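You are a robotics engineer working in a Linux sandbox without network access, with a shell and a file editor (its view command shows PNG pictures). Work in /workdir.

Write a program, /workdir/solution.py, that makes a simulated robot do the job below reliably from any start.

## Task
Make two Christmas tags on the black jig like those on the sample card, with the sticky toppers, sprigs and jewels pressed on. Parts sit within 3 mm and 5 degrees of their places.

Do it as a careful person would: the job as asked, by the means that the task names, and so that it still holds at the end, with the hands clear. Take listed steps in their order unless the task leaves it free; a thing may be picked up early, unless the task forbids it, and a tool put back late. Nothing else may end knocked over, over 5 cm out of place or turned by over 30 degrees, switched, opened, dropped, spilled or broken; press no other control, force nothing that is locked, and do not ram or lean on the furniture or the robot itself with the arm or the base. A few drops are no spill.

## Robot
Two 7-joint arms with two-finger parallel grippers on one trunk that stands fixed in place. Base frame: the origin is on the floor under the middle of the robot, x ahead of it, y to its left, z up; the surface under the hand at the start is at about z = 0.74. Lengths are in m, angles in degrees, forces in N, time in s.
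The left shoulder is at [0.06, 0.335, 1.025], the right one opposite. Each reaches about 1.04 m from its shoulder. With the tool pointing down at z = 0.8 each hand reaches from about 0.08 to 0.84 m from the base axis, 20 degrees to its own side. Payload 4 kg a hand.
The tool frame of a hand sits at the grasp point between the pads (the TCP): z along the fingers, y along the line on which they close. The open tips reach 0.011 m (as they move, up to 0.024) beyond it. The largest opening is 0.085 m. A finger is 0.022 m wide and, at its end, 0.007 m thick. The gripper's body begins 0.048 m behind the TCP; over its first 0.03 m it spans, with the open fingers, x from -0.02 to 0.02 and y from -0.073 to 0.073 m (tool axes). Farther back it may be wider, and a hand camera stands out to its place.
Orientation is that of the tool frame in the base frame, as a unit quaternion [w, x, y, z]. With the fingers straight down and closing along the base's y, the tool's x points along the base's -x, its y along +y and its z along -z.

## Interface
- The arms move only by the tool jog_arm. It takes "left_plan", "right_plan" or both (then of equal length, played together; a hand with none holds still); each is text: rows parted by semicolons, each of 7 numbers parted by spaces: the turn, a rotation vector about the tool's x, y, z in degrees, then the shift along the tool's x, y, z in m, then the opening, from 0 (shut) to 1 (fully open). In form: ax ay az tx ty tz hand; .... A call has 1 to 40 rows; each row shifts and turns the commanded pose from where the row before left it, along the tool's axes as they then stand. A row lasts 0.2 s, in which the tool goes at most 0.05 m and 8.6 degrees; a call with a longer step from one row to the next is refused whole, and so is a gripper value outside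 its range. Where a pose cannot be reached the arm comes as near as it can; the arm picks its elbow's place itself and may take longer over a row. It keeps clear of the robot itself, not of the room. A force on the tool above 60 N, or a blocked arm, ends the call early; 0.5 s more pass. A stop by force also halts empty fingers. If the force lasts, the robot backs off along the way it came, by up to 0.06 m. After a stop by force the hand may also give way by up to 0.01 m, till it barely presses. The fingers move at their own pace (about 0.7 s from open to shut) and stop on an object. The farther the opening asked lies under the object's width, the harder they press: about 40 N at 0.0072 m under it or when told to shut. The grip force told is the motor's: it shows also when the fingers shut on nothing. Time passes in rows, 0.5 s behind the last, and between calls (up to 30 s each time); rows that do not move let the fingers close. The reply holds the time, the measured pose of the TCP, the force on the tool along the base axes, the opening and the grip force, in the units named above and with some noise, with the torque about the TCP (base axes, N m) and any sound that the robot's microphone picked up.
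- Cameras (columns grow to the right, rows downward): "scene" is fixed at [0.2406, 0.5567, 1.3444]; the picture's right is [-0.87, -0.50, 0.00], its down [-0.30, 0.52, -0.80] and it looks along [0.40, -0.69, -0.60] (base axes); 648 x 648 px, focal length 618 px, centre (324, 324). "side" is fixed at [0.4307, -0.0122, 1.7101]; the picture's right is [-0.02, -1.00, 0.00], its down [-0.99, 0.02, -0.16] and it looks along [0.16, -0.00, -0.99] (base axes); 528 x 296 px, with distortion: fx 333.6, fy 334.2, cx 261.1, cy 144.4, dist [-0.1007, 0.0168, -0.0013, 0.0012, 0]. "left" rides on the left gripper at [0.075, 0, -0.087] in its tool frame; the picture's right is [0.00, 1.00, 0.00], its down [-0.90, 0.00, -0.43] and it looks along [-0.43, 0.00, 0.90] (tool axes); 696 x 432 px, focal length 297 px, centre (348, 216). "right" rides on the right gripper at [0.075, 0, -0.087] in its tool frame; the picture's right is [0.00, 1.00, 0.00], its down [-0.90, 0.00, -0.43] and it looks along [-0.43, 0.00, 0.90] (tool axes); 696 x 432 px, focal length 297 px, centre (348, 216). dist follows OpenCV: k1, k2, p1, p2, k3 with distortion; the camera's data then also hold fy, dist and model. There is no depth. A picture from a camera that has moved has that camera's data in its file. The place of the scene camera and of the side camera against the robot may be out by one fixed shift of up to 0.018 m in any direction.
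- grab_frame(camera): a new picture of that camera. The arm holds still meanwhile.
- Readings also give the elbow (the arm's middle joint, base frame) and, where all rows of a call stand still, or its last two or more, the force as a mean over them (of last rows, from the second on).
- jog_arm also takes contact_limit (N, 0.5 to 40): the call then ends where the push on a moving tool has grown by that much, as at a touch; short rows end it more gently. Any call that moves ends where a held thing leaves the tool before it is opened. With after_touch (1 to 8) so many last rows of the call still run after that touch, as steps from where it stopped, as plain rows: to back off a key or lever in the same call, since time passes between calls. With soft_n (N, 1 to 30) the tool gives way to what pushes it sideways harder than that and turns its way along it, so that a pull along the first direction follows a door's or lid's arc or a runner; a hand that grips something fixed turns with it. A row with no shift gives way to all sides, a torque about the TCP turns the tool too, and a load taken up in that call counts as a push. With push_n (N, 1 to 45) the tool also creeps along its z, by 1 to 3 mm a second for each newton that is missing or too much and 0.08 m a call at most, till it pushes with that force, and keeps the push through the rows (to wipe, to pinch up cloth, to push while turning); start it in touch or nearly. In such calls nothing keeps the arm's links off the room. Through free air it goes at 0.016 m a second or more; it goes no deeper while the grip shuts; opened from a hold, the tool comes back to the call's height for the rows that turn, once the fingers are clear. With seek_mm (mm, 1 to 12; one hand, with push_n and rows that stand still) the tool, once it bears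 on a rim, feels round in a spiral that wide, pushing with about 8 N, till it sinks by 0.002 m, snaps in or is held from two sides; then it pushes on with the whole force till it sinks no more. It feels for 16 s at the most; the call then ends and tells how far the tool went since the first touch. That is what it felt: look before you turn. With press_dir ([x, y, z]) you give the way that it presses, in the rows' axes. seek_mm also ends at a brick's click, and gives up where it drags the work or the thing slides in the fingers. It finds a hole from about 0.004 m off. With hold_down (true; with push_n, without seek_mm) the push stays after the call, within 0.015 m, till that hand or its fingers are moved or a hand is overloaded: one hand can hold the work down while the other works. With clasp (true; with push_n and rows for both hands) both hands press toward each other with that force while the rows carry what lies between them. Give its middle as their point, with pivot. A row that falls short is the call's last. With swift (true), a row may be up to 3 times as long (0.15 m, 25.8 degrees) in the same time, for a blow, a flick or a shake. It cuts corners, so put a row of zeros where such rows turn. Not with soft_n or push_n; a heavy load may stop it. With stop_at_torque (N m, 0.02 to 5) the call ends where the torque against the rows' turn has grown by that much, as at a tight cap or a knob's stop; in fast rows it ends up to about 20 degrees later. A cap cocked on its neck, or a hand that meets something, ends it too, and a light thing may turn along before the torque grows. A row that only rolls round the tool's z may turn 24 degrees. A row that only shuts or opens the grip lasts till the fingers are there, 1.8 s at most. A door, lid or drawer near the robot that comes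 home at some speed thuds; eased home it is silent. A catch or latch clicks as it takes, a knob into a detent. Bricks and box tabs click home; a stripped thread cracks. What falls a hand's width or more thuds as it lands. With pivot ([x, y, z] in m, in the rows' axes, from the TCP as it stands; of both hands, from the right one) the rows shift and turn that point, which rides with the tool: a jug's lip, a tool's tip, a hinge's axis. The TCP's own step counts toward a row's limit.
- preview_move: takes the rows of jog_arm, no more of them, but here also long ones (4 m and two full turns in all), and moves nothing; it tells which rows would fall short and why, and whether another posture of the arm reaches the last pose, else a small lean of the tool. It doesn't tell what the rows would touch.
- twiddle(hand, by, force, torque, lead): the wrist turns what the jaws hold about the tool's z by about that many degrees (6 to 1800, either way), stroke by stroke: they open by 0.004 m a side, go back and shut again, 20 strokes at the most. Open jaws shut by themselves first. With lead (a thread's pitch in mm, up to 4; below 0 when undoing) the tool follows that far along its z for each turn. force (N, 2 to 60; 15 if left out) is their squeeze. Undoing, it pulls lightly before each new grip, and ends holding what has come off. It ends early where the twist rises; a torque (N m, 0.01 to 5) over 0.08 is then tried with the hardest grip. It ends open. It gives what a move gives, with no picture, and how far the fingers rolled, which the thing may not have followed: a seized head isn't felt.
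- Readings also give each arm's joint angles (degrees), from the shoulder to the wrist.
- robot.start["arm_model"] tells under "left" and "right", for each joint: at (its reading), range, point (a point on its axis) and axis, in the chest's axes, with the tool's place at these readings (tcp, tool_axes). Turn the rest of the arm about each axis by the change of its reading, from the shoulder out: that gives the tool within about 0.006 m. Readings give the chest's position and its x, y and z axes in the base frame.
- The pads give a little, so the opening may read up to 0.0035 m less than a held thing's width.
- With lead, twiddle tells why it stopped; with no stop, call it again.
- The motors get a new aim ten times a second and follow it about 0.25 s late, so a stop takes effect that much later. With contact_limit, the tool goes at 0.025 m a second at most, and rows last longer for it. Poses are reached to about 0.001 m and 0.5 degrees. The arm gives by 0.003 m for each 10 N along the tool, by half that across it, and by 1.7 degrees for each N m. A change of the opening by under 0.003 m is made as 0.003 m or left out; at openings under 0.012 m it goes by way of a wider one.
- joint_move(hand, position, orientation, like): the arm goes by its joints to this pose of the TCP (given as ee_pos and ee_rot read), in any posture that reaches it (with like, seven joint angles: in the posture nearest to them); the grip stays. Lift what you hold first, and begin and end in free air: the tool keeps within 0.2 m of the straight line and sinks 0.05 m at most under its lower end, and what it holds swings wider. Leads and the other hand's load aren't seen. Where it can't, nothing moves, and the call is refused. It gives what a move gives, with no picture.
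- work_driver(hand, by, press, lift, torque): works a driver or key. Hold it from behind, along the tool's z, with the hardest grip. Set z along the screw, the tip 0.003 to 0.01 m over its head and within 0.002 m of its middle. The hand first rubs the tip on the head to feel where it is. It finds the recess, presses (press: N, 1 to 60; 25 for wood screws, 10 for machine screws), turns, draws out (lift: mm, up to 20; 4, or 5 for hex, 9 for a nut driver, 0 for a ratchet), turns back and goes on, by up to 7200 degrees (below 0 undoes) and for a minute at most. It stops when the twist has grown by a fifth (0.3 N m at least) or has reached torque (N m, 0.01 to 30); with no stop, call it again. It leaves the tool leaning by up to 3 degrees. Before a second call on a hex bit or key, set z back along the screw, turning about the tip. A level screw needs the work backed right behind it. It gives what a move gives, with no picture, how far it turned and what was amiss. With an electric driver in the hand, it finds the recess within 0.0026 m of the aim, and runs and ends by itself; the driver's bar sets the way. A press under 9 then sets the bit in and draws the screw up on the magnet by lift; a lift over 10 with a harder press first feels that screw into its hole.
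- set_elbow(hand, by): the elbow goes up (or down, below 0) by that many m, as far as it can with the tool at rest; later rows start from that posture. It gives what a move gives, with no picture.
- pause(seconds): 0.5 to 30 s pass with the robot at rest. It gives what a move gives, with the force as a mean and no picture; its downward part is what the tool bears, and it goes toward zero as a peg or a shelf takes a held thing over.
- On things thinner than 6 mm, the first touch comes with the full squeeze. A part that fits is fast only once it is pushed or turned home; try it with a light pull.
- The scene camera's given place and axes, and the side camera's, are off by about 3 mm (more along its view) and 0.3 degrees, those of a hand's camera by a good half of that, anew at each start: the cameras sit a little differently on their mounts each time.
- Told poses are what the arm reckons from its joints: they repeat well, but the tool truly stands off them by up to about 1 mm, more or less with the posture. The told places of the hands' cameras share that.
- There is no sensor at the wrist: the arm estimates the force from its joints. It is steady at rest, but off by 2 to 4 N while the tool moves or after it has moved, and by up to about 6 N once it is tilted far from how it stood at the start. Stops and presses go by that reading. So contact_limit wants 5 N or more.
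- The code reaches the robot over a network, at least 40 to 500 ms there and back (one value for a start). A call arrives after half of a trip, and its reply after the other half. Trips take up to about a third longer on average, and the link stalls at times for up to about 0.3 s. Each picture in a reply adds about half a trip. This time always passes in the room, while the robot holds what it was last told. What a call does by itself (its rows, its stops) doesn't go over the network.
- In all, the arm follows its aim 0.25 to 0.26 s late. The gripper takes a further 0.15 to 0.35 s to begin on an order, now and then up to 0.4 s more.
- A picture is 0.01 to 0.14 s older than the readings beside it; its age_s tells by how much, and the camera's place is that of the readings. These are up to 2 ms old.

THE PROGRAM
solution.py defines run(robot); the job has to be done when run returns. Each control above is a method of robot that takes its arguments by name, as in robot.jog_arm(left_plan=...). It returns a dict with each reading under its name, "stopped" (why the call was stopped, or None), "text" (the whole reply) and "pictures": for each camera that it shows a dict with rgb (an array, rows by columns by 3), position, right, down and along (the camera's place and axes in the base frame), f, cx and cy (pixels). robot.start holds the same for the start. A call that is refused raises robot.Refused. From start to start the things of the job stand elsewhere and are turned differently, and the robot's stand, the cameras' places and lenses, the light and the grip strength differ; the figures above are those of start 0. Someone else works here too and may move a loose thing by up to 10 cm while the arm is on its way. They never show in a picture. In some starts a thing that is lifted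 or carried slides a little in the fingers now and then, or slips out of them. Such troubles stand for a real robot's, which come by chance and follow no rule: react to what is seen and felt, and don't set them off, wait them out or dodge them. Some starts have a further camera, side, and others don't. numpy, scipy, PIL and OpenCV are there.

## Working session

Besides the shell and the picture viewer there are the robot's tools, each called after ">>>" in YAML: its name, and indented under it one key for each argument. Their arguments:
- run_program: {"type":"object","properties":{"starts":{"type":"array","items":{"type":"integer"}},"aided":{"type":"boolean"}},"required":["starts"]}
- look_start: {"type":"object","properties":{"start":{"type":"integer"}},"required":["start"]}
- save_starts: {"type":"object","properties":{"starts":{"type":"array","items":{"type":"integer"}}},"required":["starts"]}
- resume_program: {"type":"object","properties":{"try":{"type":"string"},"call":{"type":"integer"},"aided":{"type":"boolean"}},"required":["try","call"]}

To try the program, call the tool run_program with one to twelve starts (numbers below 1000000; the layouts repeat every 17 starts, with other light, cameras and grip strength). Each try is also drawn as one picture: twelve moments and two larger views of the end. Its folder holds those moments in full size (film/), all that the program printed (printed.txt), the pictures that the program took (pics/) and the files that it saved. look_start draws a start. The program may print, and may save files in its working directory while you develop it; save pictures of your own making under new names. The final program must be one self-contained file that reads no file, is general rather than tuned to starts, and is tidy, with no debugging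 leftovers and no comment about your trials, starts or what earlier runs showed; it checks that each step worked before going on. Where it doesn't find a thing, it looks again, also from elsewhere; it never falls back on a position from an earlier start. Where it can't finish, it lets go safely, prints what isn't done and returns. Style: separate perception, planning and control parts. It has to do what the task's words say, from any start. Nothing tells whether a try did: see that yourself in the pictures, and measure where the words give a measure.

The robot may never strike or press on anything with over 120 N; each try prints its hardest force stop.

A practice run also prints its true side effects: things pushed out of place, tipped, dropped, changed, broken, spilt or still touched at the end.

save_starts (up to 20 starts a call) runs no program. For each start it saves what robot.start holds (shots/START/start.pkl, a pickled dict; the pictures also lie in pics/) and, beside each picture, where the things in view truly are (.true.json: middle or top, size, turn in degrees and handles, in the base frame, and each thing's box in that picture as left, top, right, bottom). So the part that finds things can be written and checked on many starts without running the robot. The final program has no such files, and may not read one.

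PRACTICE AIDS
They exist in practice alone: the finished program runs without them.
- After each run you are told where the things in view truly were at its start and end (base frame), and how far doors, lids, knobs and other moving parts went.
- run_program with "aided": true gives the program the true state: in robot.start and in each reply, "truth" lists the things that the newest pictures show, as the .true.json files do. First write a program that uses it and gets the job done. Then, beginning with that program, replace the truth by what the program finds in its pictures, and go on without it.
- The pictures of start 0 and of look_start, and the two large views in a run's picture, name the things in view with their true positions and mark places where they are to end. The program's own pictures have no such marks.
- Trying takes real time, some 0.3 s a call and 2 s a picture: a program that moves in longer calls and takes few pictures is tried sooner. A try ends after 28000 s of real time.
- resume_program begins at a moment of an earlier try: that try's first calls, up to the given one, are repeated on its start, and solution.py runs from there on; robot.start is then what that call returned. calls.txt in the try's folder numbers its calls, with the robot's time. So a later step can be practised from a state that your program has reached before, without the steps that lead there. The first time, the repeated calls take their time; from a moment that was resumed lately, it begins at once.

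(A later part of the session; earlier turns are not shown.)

```bash
cd /workdir && ls && wc -l src/* && cat src/a_head.py src/b_perception.py
```

```text
ba.py
build.sh
dev.py
dv.py
explore_lib.py
main.py
mkstate.py
pics
py
runs
shots
solution.py
src
start0
tmp
tools.py
  108 src/a_head.py
  133 src/b_perception.py
  498 src/c_models.py
  215 src/d_planning.py
  290 src/e_control.py
  483 src/f_job.py
 1727 total
"""Make two Christmas tags on the jig, like those on the sample card.

The hand cameras find the jig, the sample and the loose parts by matching drawings of them.
The places of the trimmings are read off the sample. The tags go on the jig's pins, then the
sprigs, toppers and jewels are set on them and pressed down, as the leaflet shows.

A pose of a flat thing is [x, y, z of its underside, yaw in radians] in the base frame.
A thing's own x runs toward the tag's hole. Drawings are in mm, all else is in m.
"""
import itertools
from contextlib import suppress
from dataclasses import dataclass

import cv2
import numpy as np
from scipy import ndimage
from scipy.interpolate import CubicSpline
from scipy.spatial import cKDTree
from scipy.spatial.transform import Rotation

MM = 0.001
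UP = np.array([0.0, 0.0, 1.0])

# The arms and grippers.
SHOULDER = np.array([0.06, 0.335, 1.025])
WRIST_TO_TCP = 0.3095
WRIST_REACH = 0.721
ELBOW_OUT = [-45, 28, -62, 98, 25, 75, 125]
SQUEEZE = 4.5 * MM
MAX_OPENING = 85 * MM
FINGER_HALF_WIDTH = 11 * MM
FINGER_THICKNESS = 7.5 * MM

# Each hand's heights are shifted so that the table lies at TABLE. The others count from there.
TABLE = 0.74
CARD_TOP = 2 * MM
PAD_TOP = 16 * MM
PEDESTAL_TOP = 22 * MM

# The jig: two pads, each with a pin for the tag's hole and two guide pins (x, y, radius).
PAD_OFFSET = 43 * MM
PAD_PINS = MM * np.array([(45, 0, 2.3), (-47, 32.2, 2.5), (-47, -32.2, 2.5)])

PLACE_TOLERANCE = 3 * MM
TURN_TOLERANCE = np.radians(5)


class Trouble(Exception):
    """A step did not work."""


# --------------------------------------------------------------------------------------
# Geometry
# --------------------------------------------------------------------------------------

def wrap(angle):
    return (angle + np.pi) % (2 * np.pi) - np.pi


def turn(yaw):
    cos, sin = np.cos(yaw), np.sin(yaw)
    return np.array([[cos, -sin, 0], [sin, cos, 0], [0, 0, 1]])


def compose(frame, local):
    """The pose that lies at local within frame."""
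    return np.r_[frame[:3] + turn(frame[3]) @ np.asarray(local[:3], float), wrap(frame[3] + local[3])]


def relative(frame, pose):
    """Where pose lies within frame."""
    return np.r_[turn(-frame[3]) @ (pose[:3] - frame[:3]), wrap(pose[3] - frame[3])]


def inverse(pose):
    return relative(pose, np.zeros(4))


def spread(poses, points):
    """Points (n, 3) of a thing, for each of its poses (k, 4), in the base frame: (k, n, 3)."""
    poses = np.atleast_2d(poses)[:, None, :]
    cos, sin = np.cos(poses[..., 3]), np.sin(poses[..., 3])
    x, y, z = points.T
    return np.stack([poses[..., 0] + cos * x - sin * y, poses[..., 1] + sin * x + cos * y,
                     poses[..., 2] + z], axis=-1)


def apart(first, second):
    """Horizontal distance between two poses or points."""
    return float(np.hypot(first[0] - second[0], first[1] - second[1]))


def misfit(error):
    """The size of a pose error as a share of what the task allows."""
    return max(np.hypot(error[0], error[1]) / PLACE_TOLERANCE, abs(error[3]) / TURN_TOLERANCE)


def tip_reach(opening):
    """How far the fingertips stand out beyond the TCP."""
    return MM * np.interp(opening / MM, [0, 12, 22, 35, 50, 58, 70, 85],
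                          [24.0, 24.2, 23.9, 23.2, 21.0, 19.4, 16.3, 10.7])


def tip_drop(opening, pitch):
    """How far the fingertips' lowest corner lies under the TCP."""
    return tip_reach(opening) * np.cos(pitch) + FINGER_HALF_WIDTH * abs(np.sin(pitch))


# --------------------------------------------------------------------------------------
# Perception: pictures
# --------------------------------------------------------------------------------------

class View:
    """A picture from a hand camera that can be read at points in space."""

    def __init__(self, picture, tool, opening, mount_error, gains):
        """tool is the TCP's place and axes, mount_error the camera's offset from its told place
        in tool axes, and gains undo its colour cast."""
        self.tool = tool
        self.axes = np.array([picture["right"], picture["down"], picture["along"]], float)
        self.told_origin = np.array(picture["position"], float)
        self.mount_error = mount_error
        self.focal = picture["f"]
        self.centre = np.array([picture["cx"], picture["cy"]]) - 0.5
        rgb = cv2.GaussianBlur((picture["rgb"] * gains).astype(np.float32), (0, 0), 0.6)
        self.image = np.dstack([rgb, self._past_the_gripper(rgb.shape[:2], opening)])

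    @property
    def origin(self):
        return self.told_origin + self.tool[1] @ self.mount_error

    def _pixels(self, points):
        local = (points - self.origin) @ self.axes.T
        return local[..., :2] / np.maximum(local[..., 2:], 1e-3) * self.focal + self.centre

    def _past_the_gripper(self, shape, opening):
        """1 where the picture shows the room, 0 where it shows the gripper."""
        gap, tip = opening / 2 - 0.5 * MM, tip_reach(opening)
        blocks = [((-0.02, 0.02), (-0.04, 0.04), (-0.07, -0.055))]
        for side in (-1, 1):
            blocks += [((-0.0115, 0.0115), (side * gap, side * (gap + 0.009)), (tip - 0.04, tip)),
                       ((-0.009, 0.009), (side * gap, side * (gap + 0.015)), (tip - 0.04, tip - 0.006)),
                       ((-0.015, 0.016), (side * (gap + 0.001), side * (gap + 0.018)), (-0.06, tip - 0.036)),
                       ((-0.02, 0.021), (side * (gap + 0.002), side * (gap + 0.036)), (-0.06, tip - 0.049))]
        mask = np.ones(shape, np.float32)
        for block in blocks:
            corners = np.array(list(itertools.product(*block))) @ self.tool[1].T + self.tool[0]
            cv2.fillConvexPoly(mask, cv2.convexHull(self._pixels(corners).round().astype(np.int32)), 0)
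        return mask

    def read(self, points):
        """Colours at an array of points (rows, columns, 3), and which of them are in sight."""
        pixels = self._pixels(points).astype(np.float32)
        values = cv2.remap(self.image, pixels[..., 0], pixels[..., 1], cv2.INTER_LINEAR)
        return values[..., :3], values[..., 3] > 0.99

    def from_above(self, middle, radius, z, step):
        """The level z round middle as a map: its points, colours and which are in sight."""
        ticks = np.arange(-radius, radius, step)
        x, y = np.meshgrid(middle[0] + ticks, middle[1] + ticks, indexing="ij")
        points = np.dstack([x, y, np.full_like(x, z)])
        return (points, *self.read(points))


def chroma(rgb):
    """Colour without brightness."""
    return (rgb + 4) / (rgb + 4).sum(axis=-1, keepdims=True)


def contrast(first, second):
    """How much two colours differ: 0 for not at all, toward 1 for a strong edge."""
    step = np.linalg.norm(first - second, axis=-1) / ((first + second).mean(axis=-1) / 2 + 40)
    return step / (step + 0.25)


def colour_contrast(first, second):
    """Like contrast, but a change of hue counts for much more than one of brightness."""
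    hue = np.linalg.norm(chroma(first) - chroma(second), axis=-1) / 0.04
    brightness = np.log((first.sum(axis=-1) + 30) / (second.sum(axis=-1) + 30)) / 0.35
    step = np.hypot(hue, brightness)
    return step / (step + 1.5)


def weighted_mean(values, weights):
    return (values * weights).sum(axis=1) / np.maximum(weights.sum(axis=1), 1e-6)


class Drawing:
    """A small top view of a thing, in mm about its middle."""
    STEP = 0.125

    def __init__(self, half_size):
        self.half = int(half_size / self.STEP)
        self.rgb = np.zeros((2 * self.half + 1, 2 * self.half + 1, 3), np.uint8)

    @property
    def mask(self):
        return self.rgb.any(axis=2)

    def _cells(self, points):
        return (np.array(points, float)[:, ::-1] / self.STEP + self.half).round().astype(np.int32)

    def polygon(self, colour, corners):
        cv2.fillPoly(self.rgb, [self._cells(corners)], colour)

    def box(self, colour, x, y, half_x, half_y):
        self.polygon(colour, [(x + a * half_x, y + b * half_y) for a, b in ((1, 1), (1, -1), (-1, -1), (-1, 1))])

    def stroke(self, colour, width, points):
        """A smooth line through points; a single point gives a dot."""
        points = np.array(points, float)
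        if len(points) > 2:
            along = np.r_[0, np.cumsum(np.linalg.norm(np.diff(points, axis=0), axis=1) ** 0.5)]
            points = CubicSpline(along, points, bc_type="natural")(np.linspace(0, along[-1], 200))
        cells = self._cells(np.vstack([points, points[-1:]]))
        cv2.polylines(self.rgb, [cells], False, colour, int(width / self.STEP))

    def backing(self, colour, border, rounding=2.0):
        """Lay a sheet under what is drawn, cut out with this border."""
        grown = ndimage.distance_transform_edt(~self.mask) * self.STEP < border + rounding
        sheet = ndimage.distance_transform_edt(ndimage.binary_fill_holes(grown)) * self.STEP > rounding
        self.rgb[sheet & ~self.mask] = colour

    def outline(self):
        """Points along the outer edge, in m."""
        contours, _ = cv2.findContours(self.mask.astype(np.uint8), cv2.RETR_EXTERNAL, cv2.CHAIN_APPROX_NONE)
        return (max(contours, key=len)[::4, 0, ::-1] - self.half) * self.STEP * MM

    def render(self, step, yaw=0.0):
        """Colours and mask on a grid of this step (m), for the thing turned by yaw."""
        shrink = self.STEP * MM / step
        size = 2 * int(self.half * shrink / 2) * 2 + 1
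        layers = np.dstack([self.rgb, self.mask]).astype(np.float32)
        layers = cv2.resize(layers, (2 * size, 2 * size), interpolation=cv2.INTER_AREA)
        scale = shrink * len(self.rgb) / (2 * size)
        matrix = cv2.getRotationMatrix2D((size - 0.5, size - 0.5), np.degrees(yaw), scale)
        matrix[:, 2] += (size - 1) / 2 - (size - 0.5)
        layers = cv2.warpAffine(layers, matrix, (size, size))
        return layers[..., :3] / np.maximum(layers[..., 3:], 1e-3), layers[..., 3] > 0.8
```

```bash
cd /workdir && cat src/c_models.py
```

```text
# --------------------------------------------------------------------------------------
# Perception: how things look, and where they lie
# --------------------------------------------------------------------------------------

# Qualities of a match from which on it is trusted, or worth a closer look.
SURE, LIKELY = 0.55, 0.38


class Shape:
    """A flat thing. Subclasses say how well poses of it fit a picture."""
    symmetry = 1
    map_step = 0.7 * MM

    def __init__(self, name, drawing, height):
        self.name, self.drawing, self.height = name, drawing, height
        self.in_hand = self  # how it looks between the fingers
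        self.outline = drawing.outline()
        self.radius = np.linalg.norm(self.outline, axis=1).max()
        self.is_large = self.radius > 40 * MM  # enough for its size in a picture to tell its height
        inside = (np.argwhere(drawing.mask[::16, ::16]) * 16 - drawing.half) * drawing.STEP * MM
        self.cover = np.pad(np.vstack([self.outline, inside]), ((0, 0), (0, 1)))

    def score(self, view, poses, blur):
        """For each pose a measure to maximise; blur (m) widens its peak."""
        raise NotImplementedError

    def quality(self, view, pose):
        """From 0 to 1: how surely the thing is seen at this pose."""
        raise NotImplementedError

    def features(self, rgb):
        return rgb

    def template(self, yaw):
        return self.drawing.render(self.map_step, yaw)

    def likeness(self, rgb, seen, yaws):
        """For each cell of a map, how like the thing it looks, and at which yaw."""
        image = self.features(rgb).astype(np.float32)
        image[~seen] = image[seen].mean(axis=0)
        maps = []
        for yaw in yaws:
            colours, mask = self.template(yaw)
            padded = cv2.copyMakeBorder(image, *[len(mask) // 2] * 4, cv2.BORDER_REPLICATE)
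            match = cv2.matchTemplate(padded, self.features(colours).astype(np.float32),
                                      cv2.TM_CCOEFF_NORMED, mask=mask.astype(np.uint8))
            maps.append(np.where(np.abs(match) <= 1, match, 0))
        return np.max(maps, axis=0), np.asarray(yaws)[np.argmax(maps, axis=0)]


class Printed(Shape):
    """A thing known by the picture on its face."""

    def __init__(self, name, drawing, height, face):
        super().__init__(name, drawing, height)
        step = np.sqrt(drawing.mask.sum() / 1400) * drawing.STEP * MM
        colours, mask = drawing.render(step)
        cells = np.argwhere(mask) - len(mask) // 2
        self.points = np.c_[cells * step, np.full(len(cells), face)]
        self.colours = colours[mask]

    def score(self, view, poses, blur=0):
        rgb, seen = view.read(spread(poses, self.points))
        weights = seen[..., None].astype(np.float32)
        found, wanted = ((c - weighted_mean(c, weights)[:, None]) * weights for c in (rgb, self.colours[None]))
        norm = np.sqrt((found ** 2).sum(axis=(1, 2)) * (wanted ** 2).sum(axis=(1, 2)))
        return (found * wanted).sum(axis=(1, 2)) / (norm + 1) * np.minimum(seen.mean(axis=1) / 0.45, 1)

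    def quality(self, view, pose):
        rgb, seen = view.read(spread(pose, self.points))
        if not seen.any():
            return 0.0
        off_colour = np.linalg.norm(chroma(rgb[seen].mean(axis=0)) - chroma(self.colours[seen[0]].mean(axis=0)))
        return float(self.score(view, pose)[0] - 6 * max(off_colour - 0.08, 0))


class Edged(Shape):
    """A thing known by its edges: rows of x, y, z, the outward normal's x and y, and the
    depth of a wall under the edge that looks like the top."""
    least_seen = 0.3

    def __init__(self, name, drawing, height, edges):
        super().__init__(name, drawing, height)
        self.edges = edges
        self.normals = np.pad(edges[:, 3:5], ((0, 0), (0, 1)))

    def edge(self, inner, outer):
        return contrast(inner, outer)

    def _strength(self, view, poses, width, shift=0.0):
        """Contrast across each edge, moved outward by shift, and whether it is in sight."""
        points = spread(poses, self.edges[:, :3])
        normals = spread(poses, self.edges[:, :3] + self.normals) - points
        faces_camera = ((view.origin - points) * normals).sum(axis=-1) > 0
        points[..., 2] -= faces_camera * self.edges[:, 5]
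        return self._across(view, points + shift * normals, width * normals)

    def _across(self, view, points, steps):
        inner, inner_seen = view.read(points - steps)
        outer, outer_seen = view.read(points + steps)
        return self.edge(inner, outer), inner_seen & outer_seen

    def score(self, view, poses, blur):
        width = max(blur, np.linalg.norm(view.origin - np.atleast_2d(poses)[0, :3]) / view.focal)
        strength, seen = self._strength(view, poses, width)
        return weighted_mean(strength, seen) * np.minimum(seen.mean(axis=1) / self.least_seen, 1)

    def quality(self, view, pose):
        """The share of the edges that are stronger than what lies just beside them."""
        width = 1.2 * np.linalg.norm(view.origin - pose[:3]) / view.focal
        strength, seen = self._strength(view, pose, width)
        beside = np.maximum(*(self._strength(view, pose, width, side * 3 * width)[0] for side in (-1, 1)))
        sharp = (strength > beside) & (strength > 0.2)
        return float(weighted_mean(sharp, seen)[0] * min(seen.mean() / self.least_seen, 1))


class Tag(Edged):
    map_step = 1.5 * MM

    def features(self, rgb):
        return chroma(rgb)

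    def edge(self, inner, outer):
        return colour_contrast(inner, outer)

    def template(self, yaw):
        """The tag within a neutral border."""
        colours, mask = super().template(yaw)
        colours[~mask] = 100
        return colours, ndimage.binary_dilation(mask, iterations=4)

    def quality(self, view, pose):
        colours, mask = self.drawing.render(4 * MM)
        cells = np.argwhere(mask) - len(mask) // 2
        rgb, seen = view.read(spread(pose, np.c_[cells * 4 * MM, np.full(len(cells), self.height)]))
        alike = np.linalg.norm(chroma(rgb) - chroma(colours[mask]), axis=-1) < 0.17
        return super().quality(view, pose) * min(weighted_mean(alike, seen)[0] / 0.5, 1)


class Jewel(Edged):
    """A round faceted stone, known by its colour and by the rim of its crown."""
    symmetry = 10
    least_seen = 0.45
    map_step = 0.6 * MM
    RADIUS, WALL, HEIGHT = 6.0 * MM, 3.3 * MM, 6.5 * MM
    profile = np.array([(RADIUS, 0), (RADIUS, WALL), (4.6 * MM, 5.3 * MM), (2.85 * MM, HEIGHT)])
    facet_damping = 0.5

    def __init__(self, name, colour, colour_range):
        drawing = Drawing(8)
        drawing.stroke(colour, 2 * self.RADIUS / MM, [(0, 0)])
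        super().__init__(name, drawing, self.HEIGHT, circle_edges((0, 0), self.RADIUS, self.WALL, 64))
        self.tint, self.colour_range = chroma(np.array(colour, float)), colour_range
        self.crown = np.vstack([circle_edges((0, 0), r * MM, 5 * MM, 8 * r)[:, :3] for r in (1, 2, 3, 4)])

    def _has_colour(self, rgb):
        """From 0 to 1."""
        return 1 / (1 + (np.linalg.norm(chroma(rgb) - self.tint, axis=-1) / self.colour_range) ** 4)

    def _colour_share(self, view, pose):
        rgb, seen = view.read(spread(pose, self.crown))
        return weighted_mean(self._has_colour(rgb), seen)[0]

    def _rim(self, view, poses):
        """Points along the outline that the stone has from this camera."""
        places = np.atleast_2d(poses)[:, None, :3]
        ray = places[0, 0] - view.origin
        spans = self.profile[:, 0] - np.outer(self.normals @ ray / ray[2], self.profile[:, 1])
        radius, z = self.profile[np.argmax(spans, axis=1)].T
        return places + radius[:, None] * self.normals + z[:, None] * UP

    def edge(self, inner, outer):
        """Facets differ in brightness alone, so edges within the stone's colour count for little."""
        within = self.facet_damping * self._has_colour(outer)
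        return colour_contrast(inner, outer) * self._has_colour(inner) * (1 - within)

    def _strength(self, view, poses, width, shift=0.0):
        return self._across(view, self._rim(view, poses) + shift * self.normals, width * self.normals)

    def likeness(self, rgb, seen, yaws):
        """How well the stone's colour fills a disc, and how it stands out on its weaker sides."""
        def shifted(offset):
            return cv2.warpAffine(rgb, np.c_[np.eye(2), -offset[::-1] / self.map_step], seen.shape[::-1])

        ring = np.sort([self.edge(shifted(normal * (self.RADIUS - 2.4 * MM)), shifted(normal * (self.RADIUS + 2.4 * MM)))
                        for normal in self.edges[::4, 3:5]], axis=0)
        disc = self.drawing.render(self.map_step)[1].astype(np.float32)
        coloured = cv2.filter2D(self._has_colour(rgb) * seen, -1, disc / disc.sum())
        return 4 * ring[:10].mean(axis=0) * np.minimum(coloured / 0.6, 1), np.full(seen.shape, yaws[len(yaws) // 2])

    def quality(self, view, pose):
        return super().quality(view, pose) * min(self._colour_share(view, pose) / 0.5, 1)


class Mirror(Jewel):
    """A colourless stone. Its wall looks like the ground, and glare on its top can outshine its rim."""
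    profile = Jewel.profile[1:]
    facet_damping = 0.7

    def quality(self, view, pose):
        """High where it stands out all round by more than the ground varies, and is no darker."""
        (inner, inner_seen), (outer, outer_seen), (beyond, _) = (
            view.read(self._rim(view, pose) + shift * MM * self.normals) for shift in (-2.5, 1, 3))
        step = colour_contrast(inner, outer) * self._has_colour(inner)
        stands_out = (step > np.maximum(colour_contrast(outer, beyond), 0.3)) & inner_seen & outer_seen
        brightness = min(inner.mean() / (0.9 * outer.mean() + 1), 1)
        return float((stands_out.mean() * brightness * min(self._colour_share(view, pose) / 0.85, 1)) ** 2)


class HeldMirror(Mirror):
    """A colourless stone between the black fingers: it is dark but for its flat top."""
    least_seen = 0.8

    def edge(self, inner, outer):
        return contrast(inner, outer) * (outer.sum(axis=-1) > inner.sum(axis=-1))

    def _strength(self, view, poses, width, shift=0.0):
        """Contrast across the far side of its outline and the near side of its top."""
        places, normals = np.atleast_2d(poses)[:, None, :3], self.normals
        ray = places[0, 0] - view.origin
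        far = normals @ ray / np.hypot(ray[0], ray[1]) > 0.6
        rim, rim_seen = super()._strength(view, poses, width, shift)
        top_edge = places + (self.profile[-1, 0] + shift) * normals + self.HEIGHT * UP
        top, top_seen = self._across(view, top_edge, -width * normals)
        return np.where(far, rim, top), np.where(far, rim_seen, top_seen)

    def quality(self, view, pose):
        return Edged.quality(self, view, pose)


def circle_edges(middle, radius, z, count):
    angles = np.arange(count) * 2 * np.pi / count
    normals = np.c_[np.cos(angles), np.sin(angles)]
    return np.c_[middle + radius * normals, np.full(count, z), normals, np.zeros(count)]


def polygon_edges(corners, z, wall):
    """Edge samples along a polygon (mm, anticlockwise), leaving out its rounded corners."""
    corners, rows = np.array(corners, float) * MM, []
    for start, end in zip(corners, np.roll(corners, -1, axis=0)):
        length = np.linalg.norm(end - start)
        along = (end - start) / length
        rows += [[*(start + s * along), z, along[1], -along[0], wall]
                 for s in np.linspace(2.5 * MM, length - 2.5 * MM, int(length / MM))]
    return np.array(rows)


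def rectangle(y, half_x, half_y):
    return [(half_x, y - half_y), (half_x, y + half_y), (-half_x, y + half_y), (-half_x, y - half_y)]


TAG_CORNERS = [(53, -14), (53, 14), (37.5, 29), (-53, 29), (-53, -29), (37.5, -29)]
PAD_COLOUR = (122, 126, 128)
BURGUNDY = [(110, 28, 42)]
RAINBOW = [(175, 115, 162), (152, 110, 147), (122, 102, 127), (104, 117, 126), (105, 139, 129), (122, 153, 109),
           (163, 163, 95), (179, 146, 92), (182, 133, 107), (180, 117, 119), (195, 125, 134)]
JOY_SCRIPT = [
    [(13.9, 12.6), (4.1, 12.1), (-10.0, 11.1), (-19.8, 13.6), (-23.0, 18.6), (-19.5, 21.6), (-13.6, 18.4),
     (-8.9, 12.6), (-1.6, 4.4)],
    [(-2.1, 3.7), (-1.4, 5.0), (13.5, 6.0), (14.8, 2.1), (6.7, 0.0), (-0.1, 0.5), (-2.3, 2.5)],
    [(1.6, -1.3), (4.9, -4.8)],
    [(19.6, -3.8), (16.2, -4.5), (7.7, -4.4), (4.4, -8.0), (7.8, -11.3)],
    [(23.2, -9.8), (17.2, -9.9), (3.4, -11.7), (-9.5, -9.7), (-12.8, -4.6), (-8.5, -1.9), (-1.4, -7.4),
     (1.3, -10.9), (13.2, -20.8), (20.4, -20.3), (22.2, -17.7)]]


def draw_tag(drawing, bands, x=0, y=0):
    """A tag whose colour runs through the bands from its foot to its hole."""
    blank = Drawing(drawing.half * drawing.STEP)
    blank.polygon((1, 1, 1), np.add(TAG_CORNERS, (x, y)))
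    rows, columns = np.nonzero(blank.mask)
    along = (rows - drawing.half) * drawing.STEP - x
    for channel, values in enumerate(np.transpose(bands)):
        drawing.rgb[rows, columns, channel] = np.interp(along, np.linspace(-50, 50, len(bands)), values)


def make_tag(name, bands):
    drawing = Drawing(70)
    draw_tag(drawing, bands)
    hole = circle_edges((PAD_PINS[0, 0], 0), 2.85 * MM, 2 * MM, 16)
    return Tag(name, drawing, 2 * MM, np.vstack([polygon_edges(TAG_CORNERS, 2 * MM, 2 * MM), hole]))


def make_topper(name, script, sheet, scale):
    drawing = Drawing(36)
    drawing.stroke(script, 3.4 * scale, [(17.7 * scale, 12.8 * scale)])
    for line in JOY_SCRIPT:
        drawing.stroke(script, 2.3 * scale, np.multiply(line, scale))
    drawing.backing(sheet, 1.6)
    return Printed(name, drawing, 5.4 * MM, 5.4 * MM)


def make_berry_sprig():
    drawing, green, red = Drawing(22), (40, 100, 60), (170, 25, 32)
    drawing.stroke(green, 1.2, [(0, 15.6), (0, -11.5)])
    for side in (-1, 1):
        drawing.stroke(green, 4.0, [(1.4 * side, 8.7), (4.2 * side, 4.6)])
        drawing.stroke(green, 3.9, [(1.3 * side, 1.6), (3.9 * side, -2.7)])
        drawing.stroke(red, 4.9, [(3.2 * side, -8.9)])
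    drawing.stroke(red, 4.9, [(0, -13.9)])
    drawing.backing((200, 198, 188), 1.5)
    return Printed("berry sprig", drawing, 5.0 * MM, 4.6 * MM)


def make_fir_sprig():
    drawing, white = Drawing(22), (200, 198, 188)
    drawing.stroke(white, 1.25, [(0, 14.8), (0, -14.2)])
    for k, side in itertools.product(range(8), (-1, 1)):
        drawing.stroke(white, 1.25, [(0, 11.5 - 3.49 * k), ((6.2 - 0.6 * k) * side, 6.9 - 3.1 * k)])
    drawing.backing((25, 68, 40), 1.1)
    return Printed("fir sprig", drawing, 5.0 * MM, 5.0 * MM)


def make_jig():
    drawing, plate, pads = Drawing(125), rectangle(0, 66, 89), [rectangle(y, 50, 25) for y in (-43, 43)]
    drawing.polygon((110, 120, 122), rectangle(0, 74, 97))
    drawing.polygon((48, 50, 54), plate)
    for pad in pads:
        drawing.polygon(PAD_COLOUR, pad)
    edges = [polygon_edges(plate, 8.2 * MM, 8.2 * MM)[::2]] + [polygon_edges(pad, PAD_TOP, 0) for pad in pads]
    jig = Edged("jig", drawing, PAD_TOP, np.vstack(edges))
    jig.map_step = 2 * MM
    return jig


def make_sample_card():
    drawing, card = Drawing(115), rectangle(0, 62, 80)
    drawing.polygon((110, 120, 122), rectangle(0, 70, 88))
    drawing.polygon((200, 198, 186), card)
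    draw_tag(drawing, RAINBOW, 6, 43)
    draw_tag(drawing, BURGUNDY, 6, -43)
    shape = Edged("sample card", drawing, CARD_TOP, polygon_edges(card, CARD_TOP, 0))
    shape.map_step = 2 * MM
    return shape


JIG = make_jig()
SAMPLE_CARD = make_sample_card()
RAINBOW_TAG = make_tag("rainbow tag", RAINBOW)
BURGUNDY_TAG = make_tag("burgundy tag", BURGUNDY)
WHITE_TOPPER = make_topper("white topper", (220, 216, 205), (148, 142, 154), 1.0)
GOLD_TOPPER = make_topper("gold topper", (185, 155, 90), (110, 62, 72), 0.985)
BERRY_SPRIG = make_berry_sprig()
FIR_SPRIG = make_fir_sprig()
SILVER_JEWEL = Mirror("silver jewel", (150, 150, 150), 0.04)
SILVER_JEWEL.in_hand = HeldMirror("silver jewel", (150, 150, 150), 0.04)
GOLD_JEWEL = Jewel("gold jewel", (180, 130, 24), 0.11)


def refine(shape, views, pose, start=0.8 * MM, free_height=False):
    """Climb from pose to the best fit of the shape in all the views."""
    ray = pose[:3] - np.mean([view.origin for view in views], axis=0)
    moves = [[1, 0, 0, 0], [0, 1, 0, 0]]
    if shape.symmetry == 1:
        moves.append([0, 0, 0, 1 / shape.radius])
    if free_height:
        moves.append([*(2 * ray / ray[2]), 0])
    moves = np.array(list(itertools.product((0, -1, 1), repeat=len(moves)))) @ np.array(moves)
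    step = start
    while step > 0.04 * MM:
        for _ in range(8):
            poses = pose + step * moves
            best = np.argmax(sum(shape.score(view, poses, step) for view in views))
            pose = poses[best]
            if best == 0:
                break
        step /= 2
    return pose


def scores(shape, view, poses, blur):
    return np.concatenate([shape.score(view, poses[i:i + 200], blur) for i in range(0, len(poses), 200)])


def turns(shape, swing, step):
    """Yaws within swing either way that move the shape's edge by about step."""
    count = int(swing * shape.radius / step) if shape.symmetry == 1 else 0
    return swing * np.arange(-count, count + 1) / max(count, 1)


def track(shape, view, guess, reach=6 * MM, swing=np.radians(12)):
    """The best pose of the shape near a guess, and its quality."""
    step = 1.5 * MM if shape.is_large else 1 * MM
    shifts = step * np.arange(-int(reach / step), int(reach / step) + 1)
    poses = guess + np.array(list(itertools.product(shifts, shifts, [0], turns(shape, swing, 1.5 * step))))
    pose = refine(shape, [view], poses[np.argmax(scores(shape, view, poses, step))], step / 2)
    return pose, shape.quality(view, pose)


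def track_held(shape, view, gripped, hand_yaw, floor):
    """The pose of a held shape that was gripped at a pose, and its quality. It lies midway
    between the pads, but may have turned or slid along them, or down as far as floor."""
    drops = [0, 2, 4, 6] if shape.is_large else [0]
    slides = np.array(list(itertools.product(range(-6, 7), (-0.8, 0, 0.8), drops, turns(shape, np.radians(12), 1.5 * MM))))
    poses = gripped + np.c_[slides[:, :3] * [MM, MM, -MM] @ turn(hand_yaw).T, slides[:, 3]]
    best = np.argmax(scores(shape, view, poses, 1 * MM) * (1 - 0.025 * np.abs(slides[:, 0])))
    pose = refine(shape, [view], poses[best], 0.5 * MM, free_height=shape.is_large)
    quality, drop = shape.quality(view, pose), gripped[2] - pose[2]
    if not shape.is_large:
        across = turn(hand_yaw)[:, 1]
        off_middle = (pose - gripped)[:3] @ across
        pose[:3] -= across * (off_middle - np.clip(off_middle, -0.5 * MM, 0.5 * MM))
        # A small thing that slid down looks as if it had come toward the camera.
        drift = (along_sight(view, shape, pose, pose[2] - 1 * MM) - pose)[:2]
        drop = (gripped - pose)[:2] @ drift / (drift @ drift) * MM
    z = gripped[2] if abs(drop) < 1.5 * MM or (drop < 0 and not shape.is_large) else max(gripped[2] - drop, floor)
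    return along_sight(view, shape, pose, z), quality


def search(shape, view, middle, radius, yaw_range=np.radians(24), count=3):
    """Poses of the shape at the height of middle and within radius of it, with their
    qualities, best first."""
    points, rgb, seen = view.from_above(middle, radius + shape.radius, middle[2] + 0.7 * shape.height, shape.map_step)
    if seen.mean() < 0.01:
        return []
    steps = int(np.ceil(yaw_range / np.radians(8)))
    likeness, yaws = shape.likeness(rgb, seen, middle[3] + yaw_range * np.arange(-steps, steps + 1) / max(steps, 1))
    likeness[~seen | (np.linalg.norm(points[..., :2] - middle[:2], axis=-1) > radius)] = 0
    peaks = np.argwhere((likeness == ndimage.maximum_filter(likeness, int(1.5 * shape.radius / shape.map_step)))
                        & (likeness > 0.25))
    found = []
    for cell in sorted(map(tuple, peaks), key=lambda cell: -likeness[cell])[:count]:
        pose = refine(shape, [view], np.r_[points[cell][:2], middle[2], yaws[cell]], 2 * shape.map_step)
        found.append((pose, shape.quality(view, pose)))
    return sorted(found, key=lambda item: -item[1])


def along_sight(view, shape, pose, z):
    """The pose at height z in which the shape would be seen where it is seen at pose."""
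    ray = pose[:3] + 0.7 * shape.height * UP - view.origin
    return pose + np.r_[ray * (z - pose[2]) / ray[2], 0]


def triangulate(shape, sightings):
    """The pose, height included, of a shape seen as (view, pose) from two or more places."""
    lift = 0.7 * shape.height * UP
    rays = [pose[:3] + lift - view.origin for view, pose in sightings]
    flatten = [np.eye(3) - np.outer(ray, ray) / (ray @ ray) for ray in rays]
    meeting = np.linalg.solve(sum(flatten), sum(m @ view.origin for m, (view, _) in zip(flatten, sightings)))
    start = np.r_[meeting - lift, sightings[-1][1][3]]
    return refine(shape, [view for view, _ in sightings], start, 0.4 * MM, free_height=True)


def agreed_poses(shape, views, middle, radius, count, allowed=lambda pose: True):
    """The count allowed poses near middle that the views bear out best, or none."""
    poses = []
    for view in views:
        for pose, _ in search(shape, view, middle, radius, count=count + shape.symmetry):
            if allowed(pose) and all(apart(pose, other) > shape.radius / 2 for other in poses):
                poses.append(refine(shape, views, pose))
    ratings = [sorted(shape.quality(view, pose) for view in views)[-2] for pose in poses]
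    best = [poses[k] for k in np.argsort(ratings)[::-1][:count] if ratings[k] > LIKELY]
    return best if len(best) == count else []


def share_followed(shape, pose, before, after):
    """How much of the hand's shift between two views a thing at pose has gone along with: 0 to 1."""
    step, shares = 0.5 * MM, np.linspace(-0.25, 1.25, 13)
    mask = ndimage.binary_dilation(np.pad(shape.drawing.render(step)[1], 4), iterations=4)
    cells = np.argwhere(mask) - len(mask) // 2
    points = spread(pose, np.c_[cells * step, np.full(len(cells), 0.7 * shape.height)])
    old, old_seen = before.read(points)
    new, new_seen = after.read(points + shares[:, None, None] * (after.origin - before.origin))
    seen = old_seen & new_seen.all(axis=0)
    return shares[np.argmin(weighted_mean(colour_contrast(old, new), seen))]


def footprints(things):
    """Points (n, 2) that cover things given as (shape, pose)."""
    return np.vstack([np.empty((0, 2))] + [spread(pose, shape.cover)[0, :, :2] for shape, pose in things])


def read_trimmings(tag, shapes, views, guess):
    """The pose of a finished tag and the poses of its trimmings, in the order of shapes; or None."""
    poses = agreed_poses(tag, views, guess, 0.02, 1)
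    if not poses:
        return None
    base, found = poses[0], []

    def is_bare(pose):
        return (np.all(np.abs(relative(base, pose)[:2]) < tag.outline.max(axis=0) - 4 * MM)
                and np.all(np.linalg.norm(footprints(found) - pose[:2], axis=1) > 4 * MM))

    for shape in dict.fromkeys(shapes):
        poses = agreed_poses(shape, views, base + [0, 0, tag.height, 0], 0.05, shapes.count(shape), is_bare)
        if not poses:
            return None
        found += [(shape, pose) for pose in poses]
    return base, [pose for _, pose in found]


def colour_gains(view, jig):
    """Gains that give the jig's pads their own colour in this camera."""
    spots = MM * np.array(list(itertools.product(range(-35, 36, 5), (-55, -43, -31, 31, 43, 55), [PAD_TOP / MM])))
    rgb, seen = view.read(spread(jig, spots))
    return chroma(np.array(PAD_COLOUR, float)) / chroma(np.median(rgb[seen], axis=0))
```

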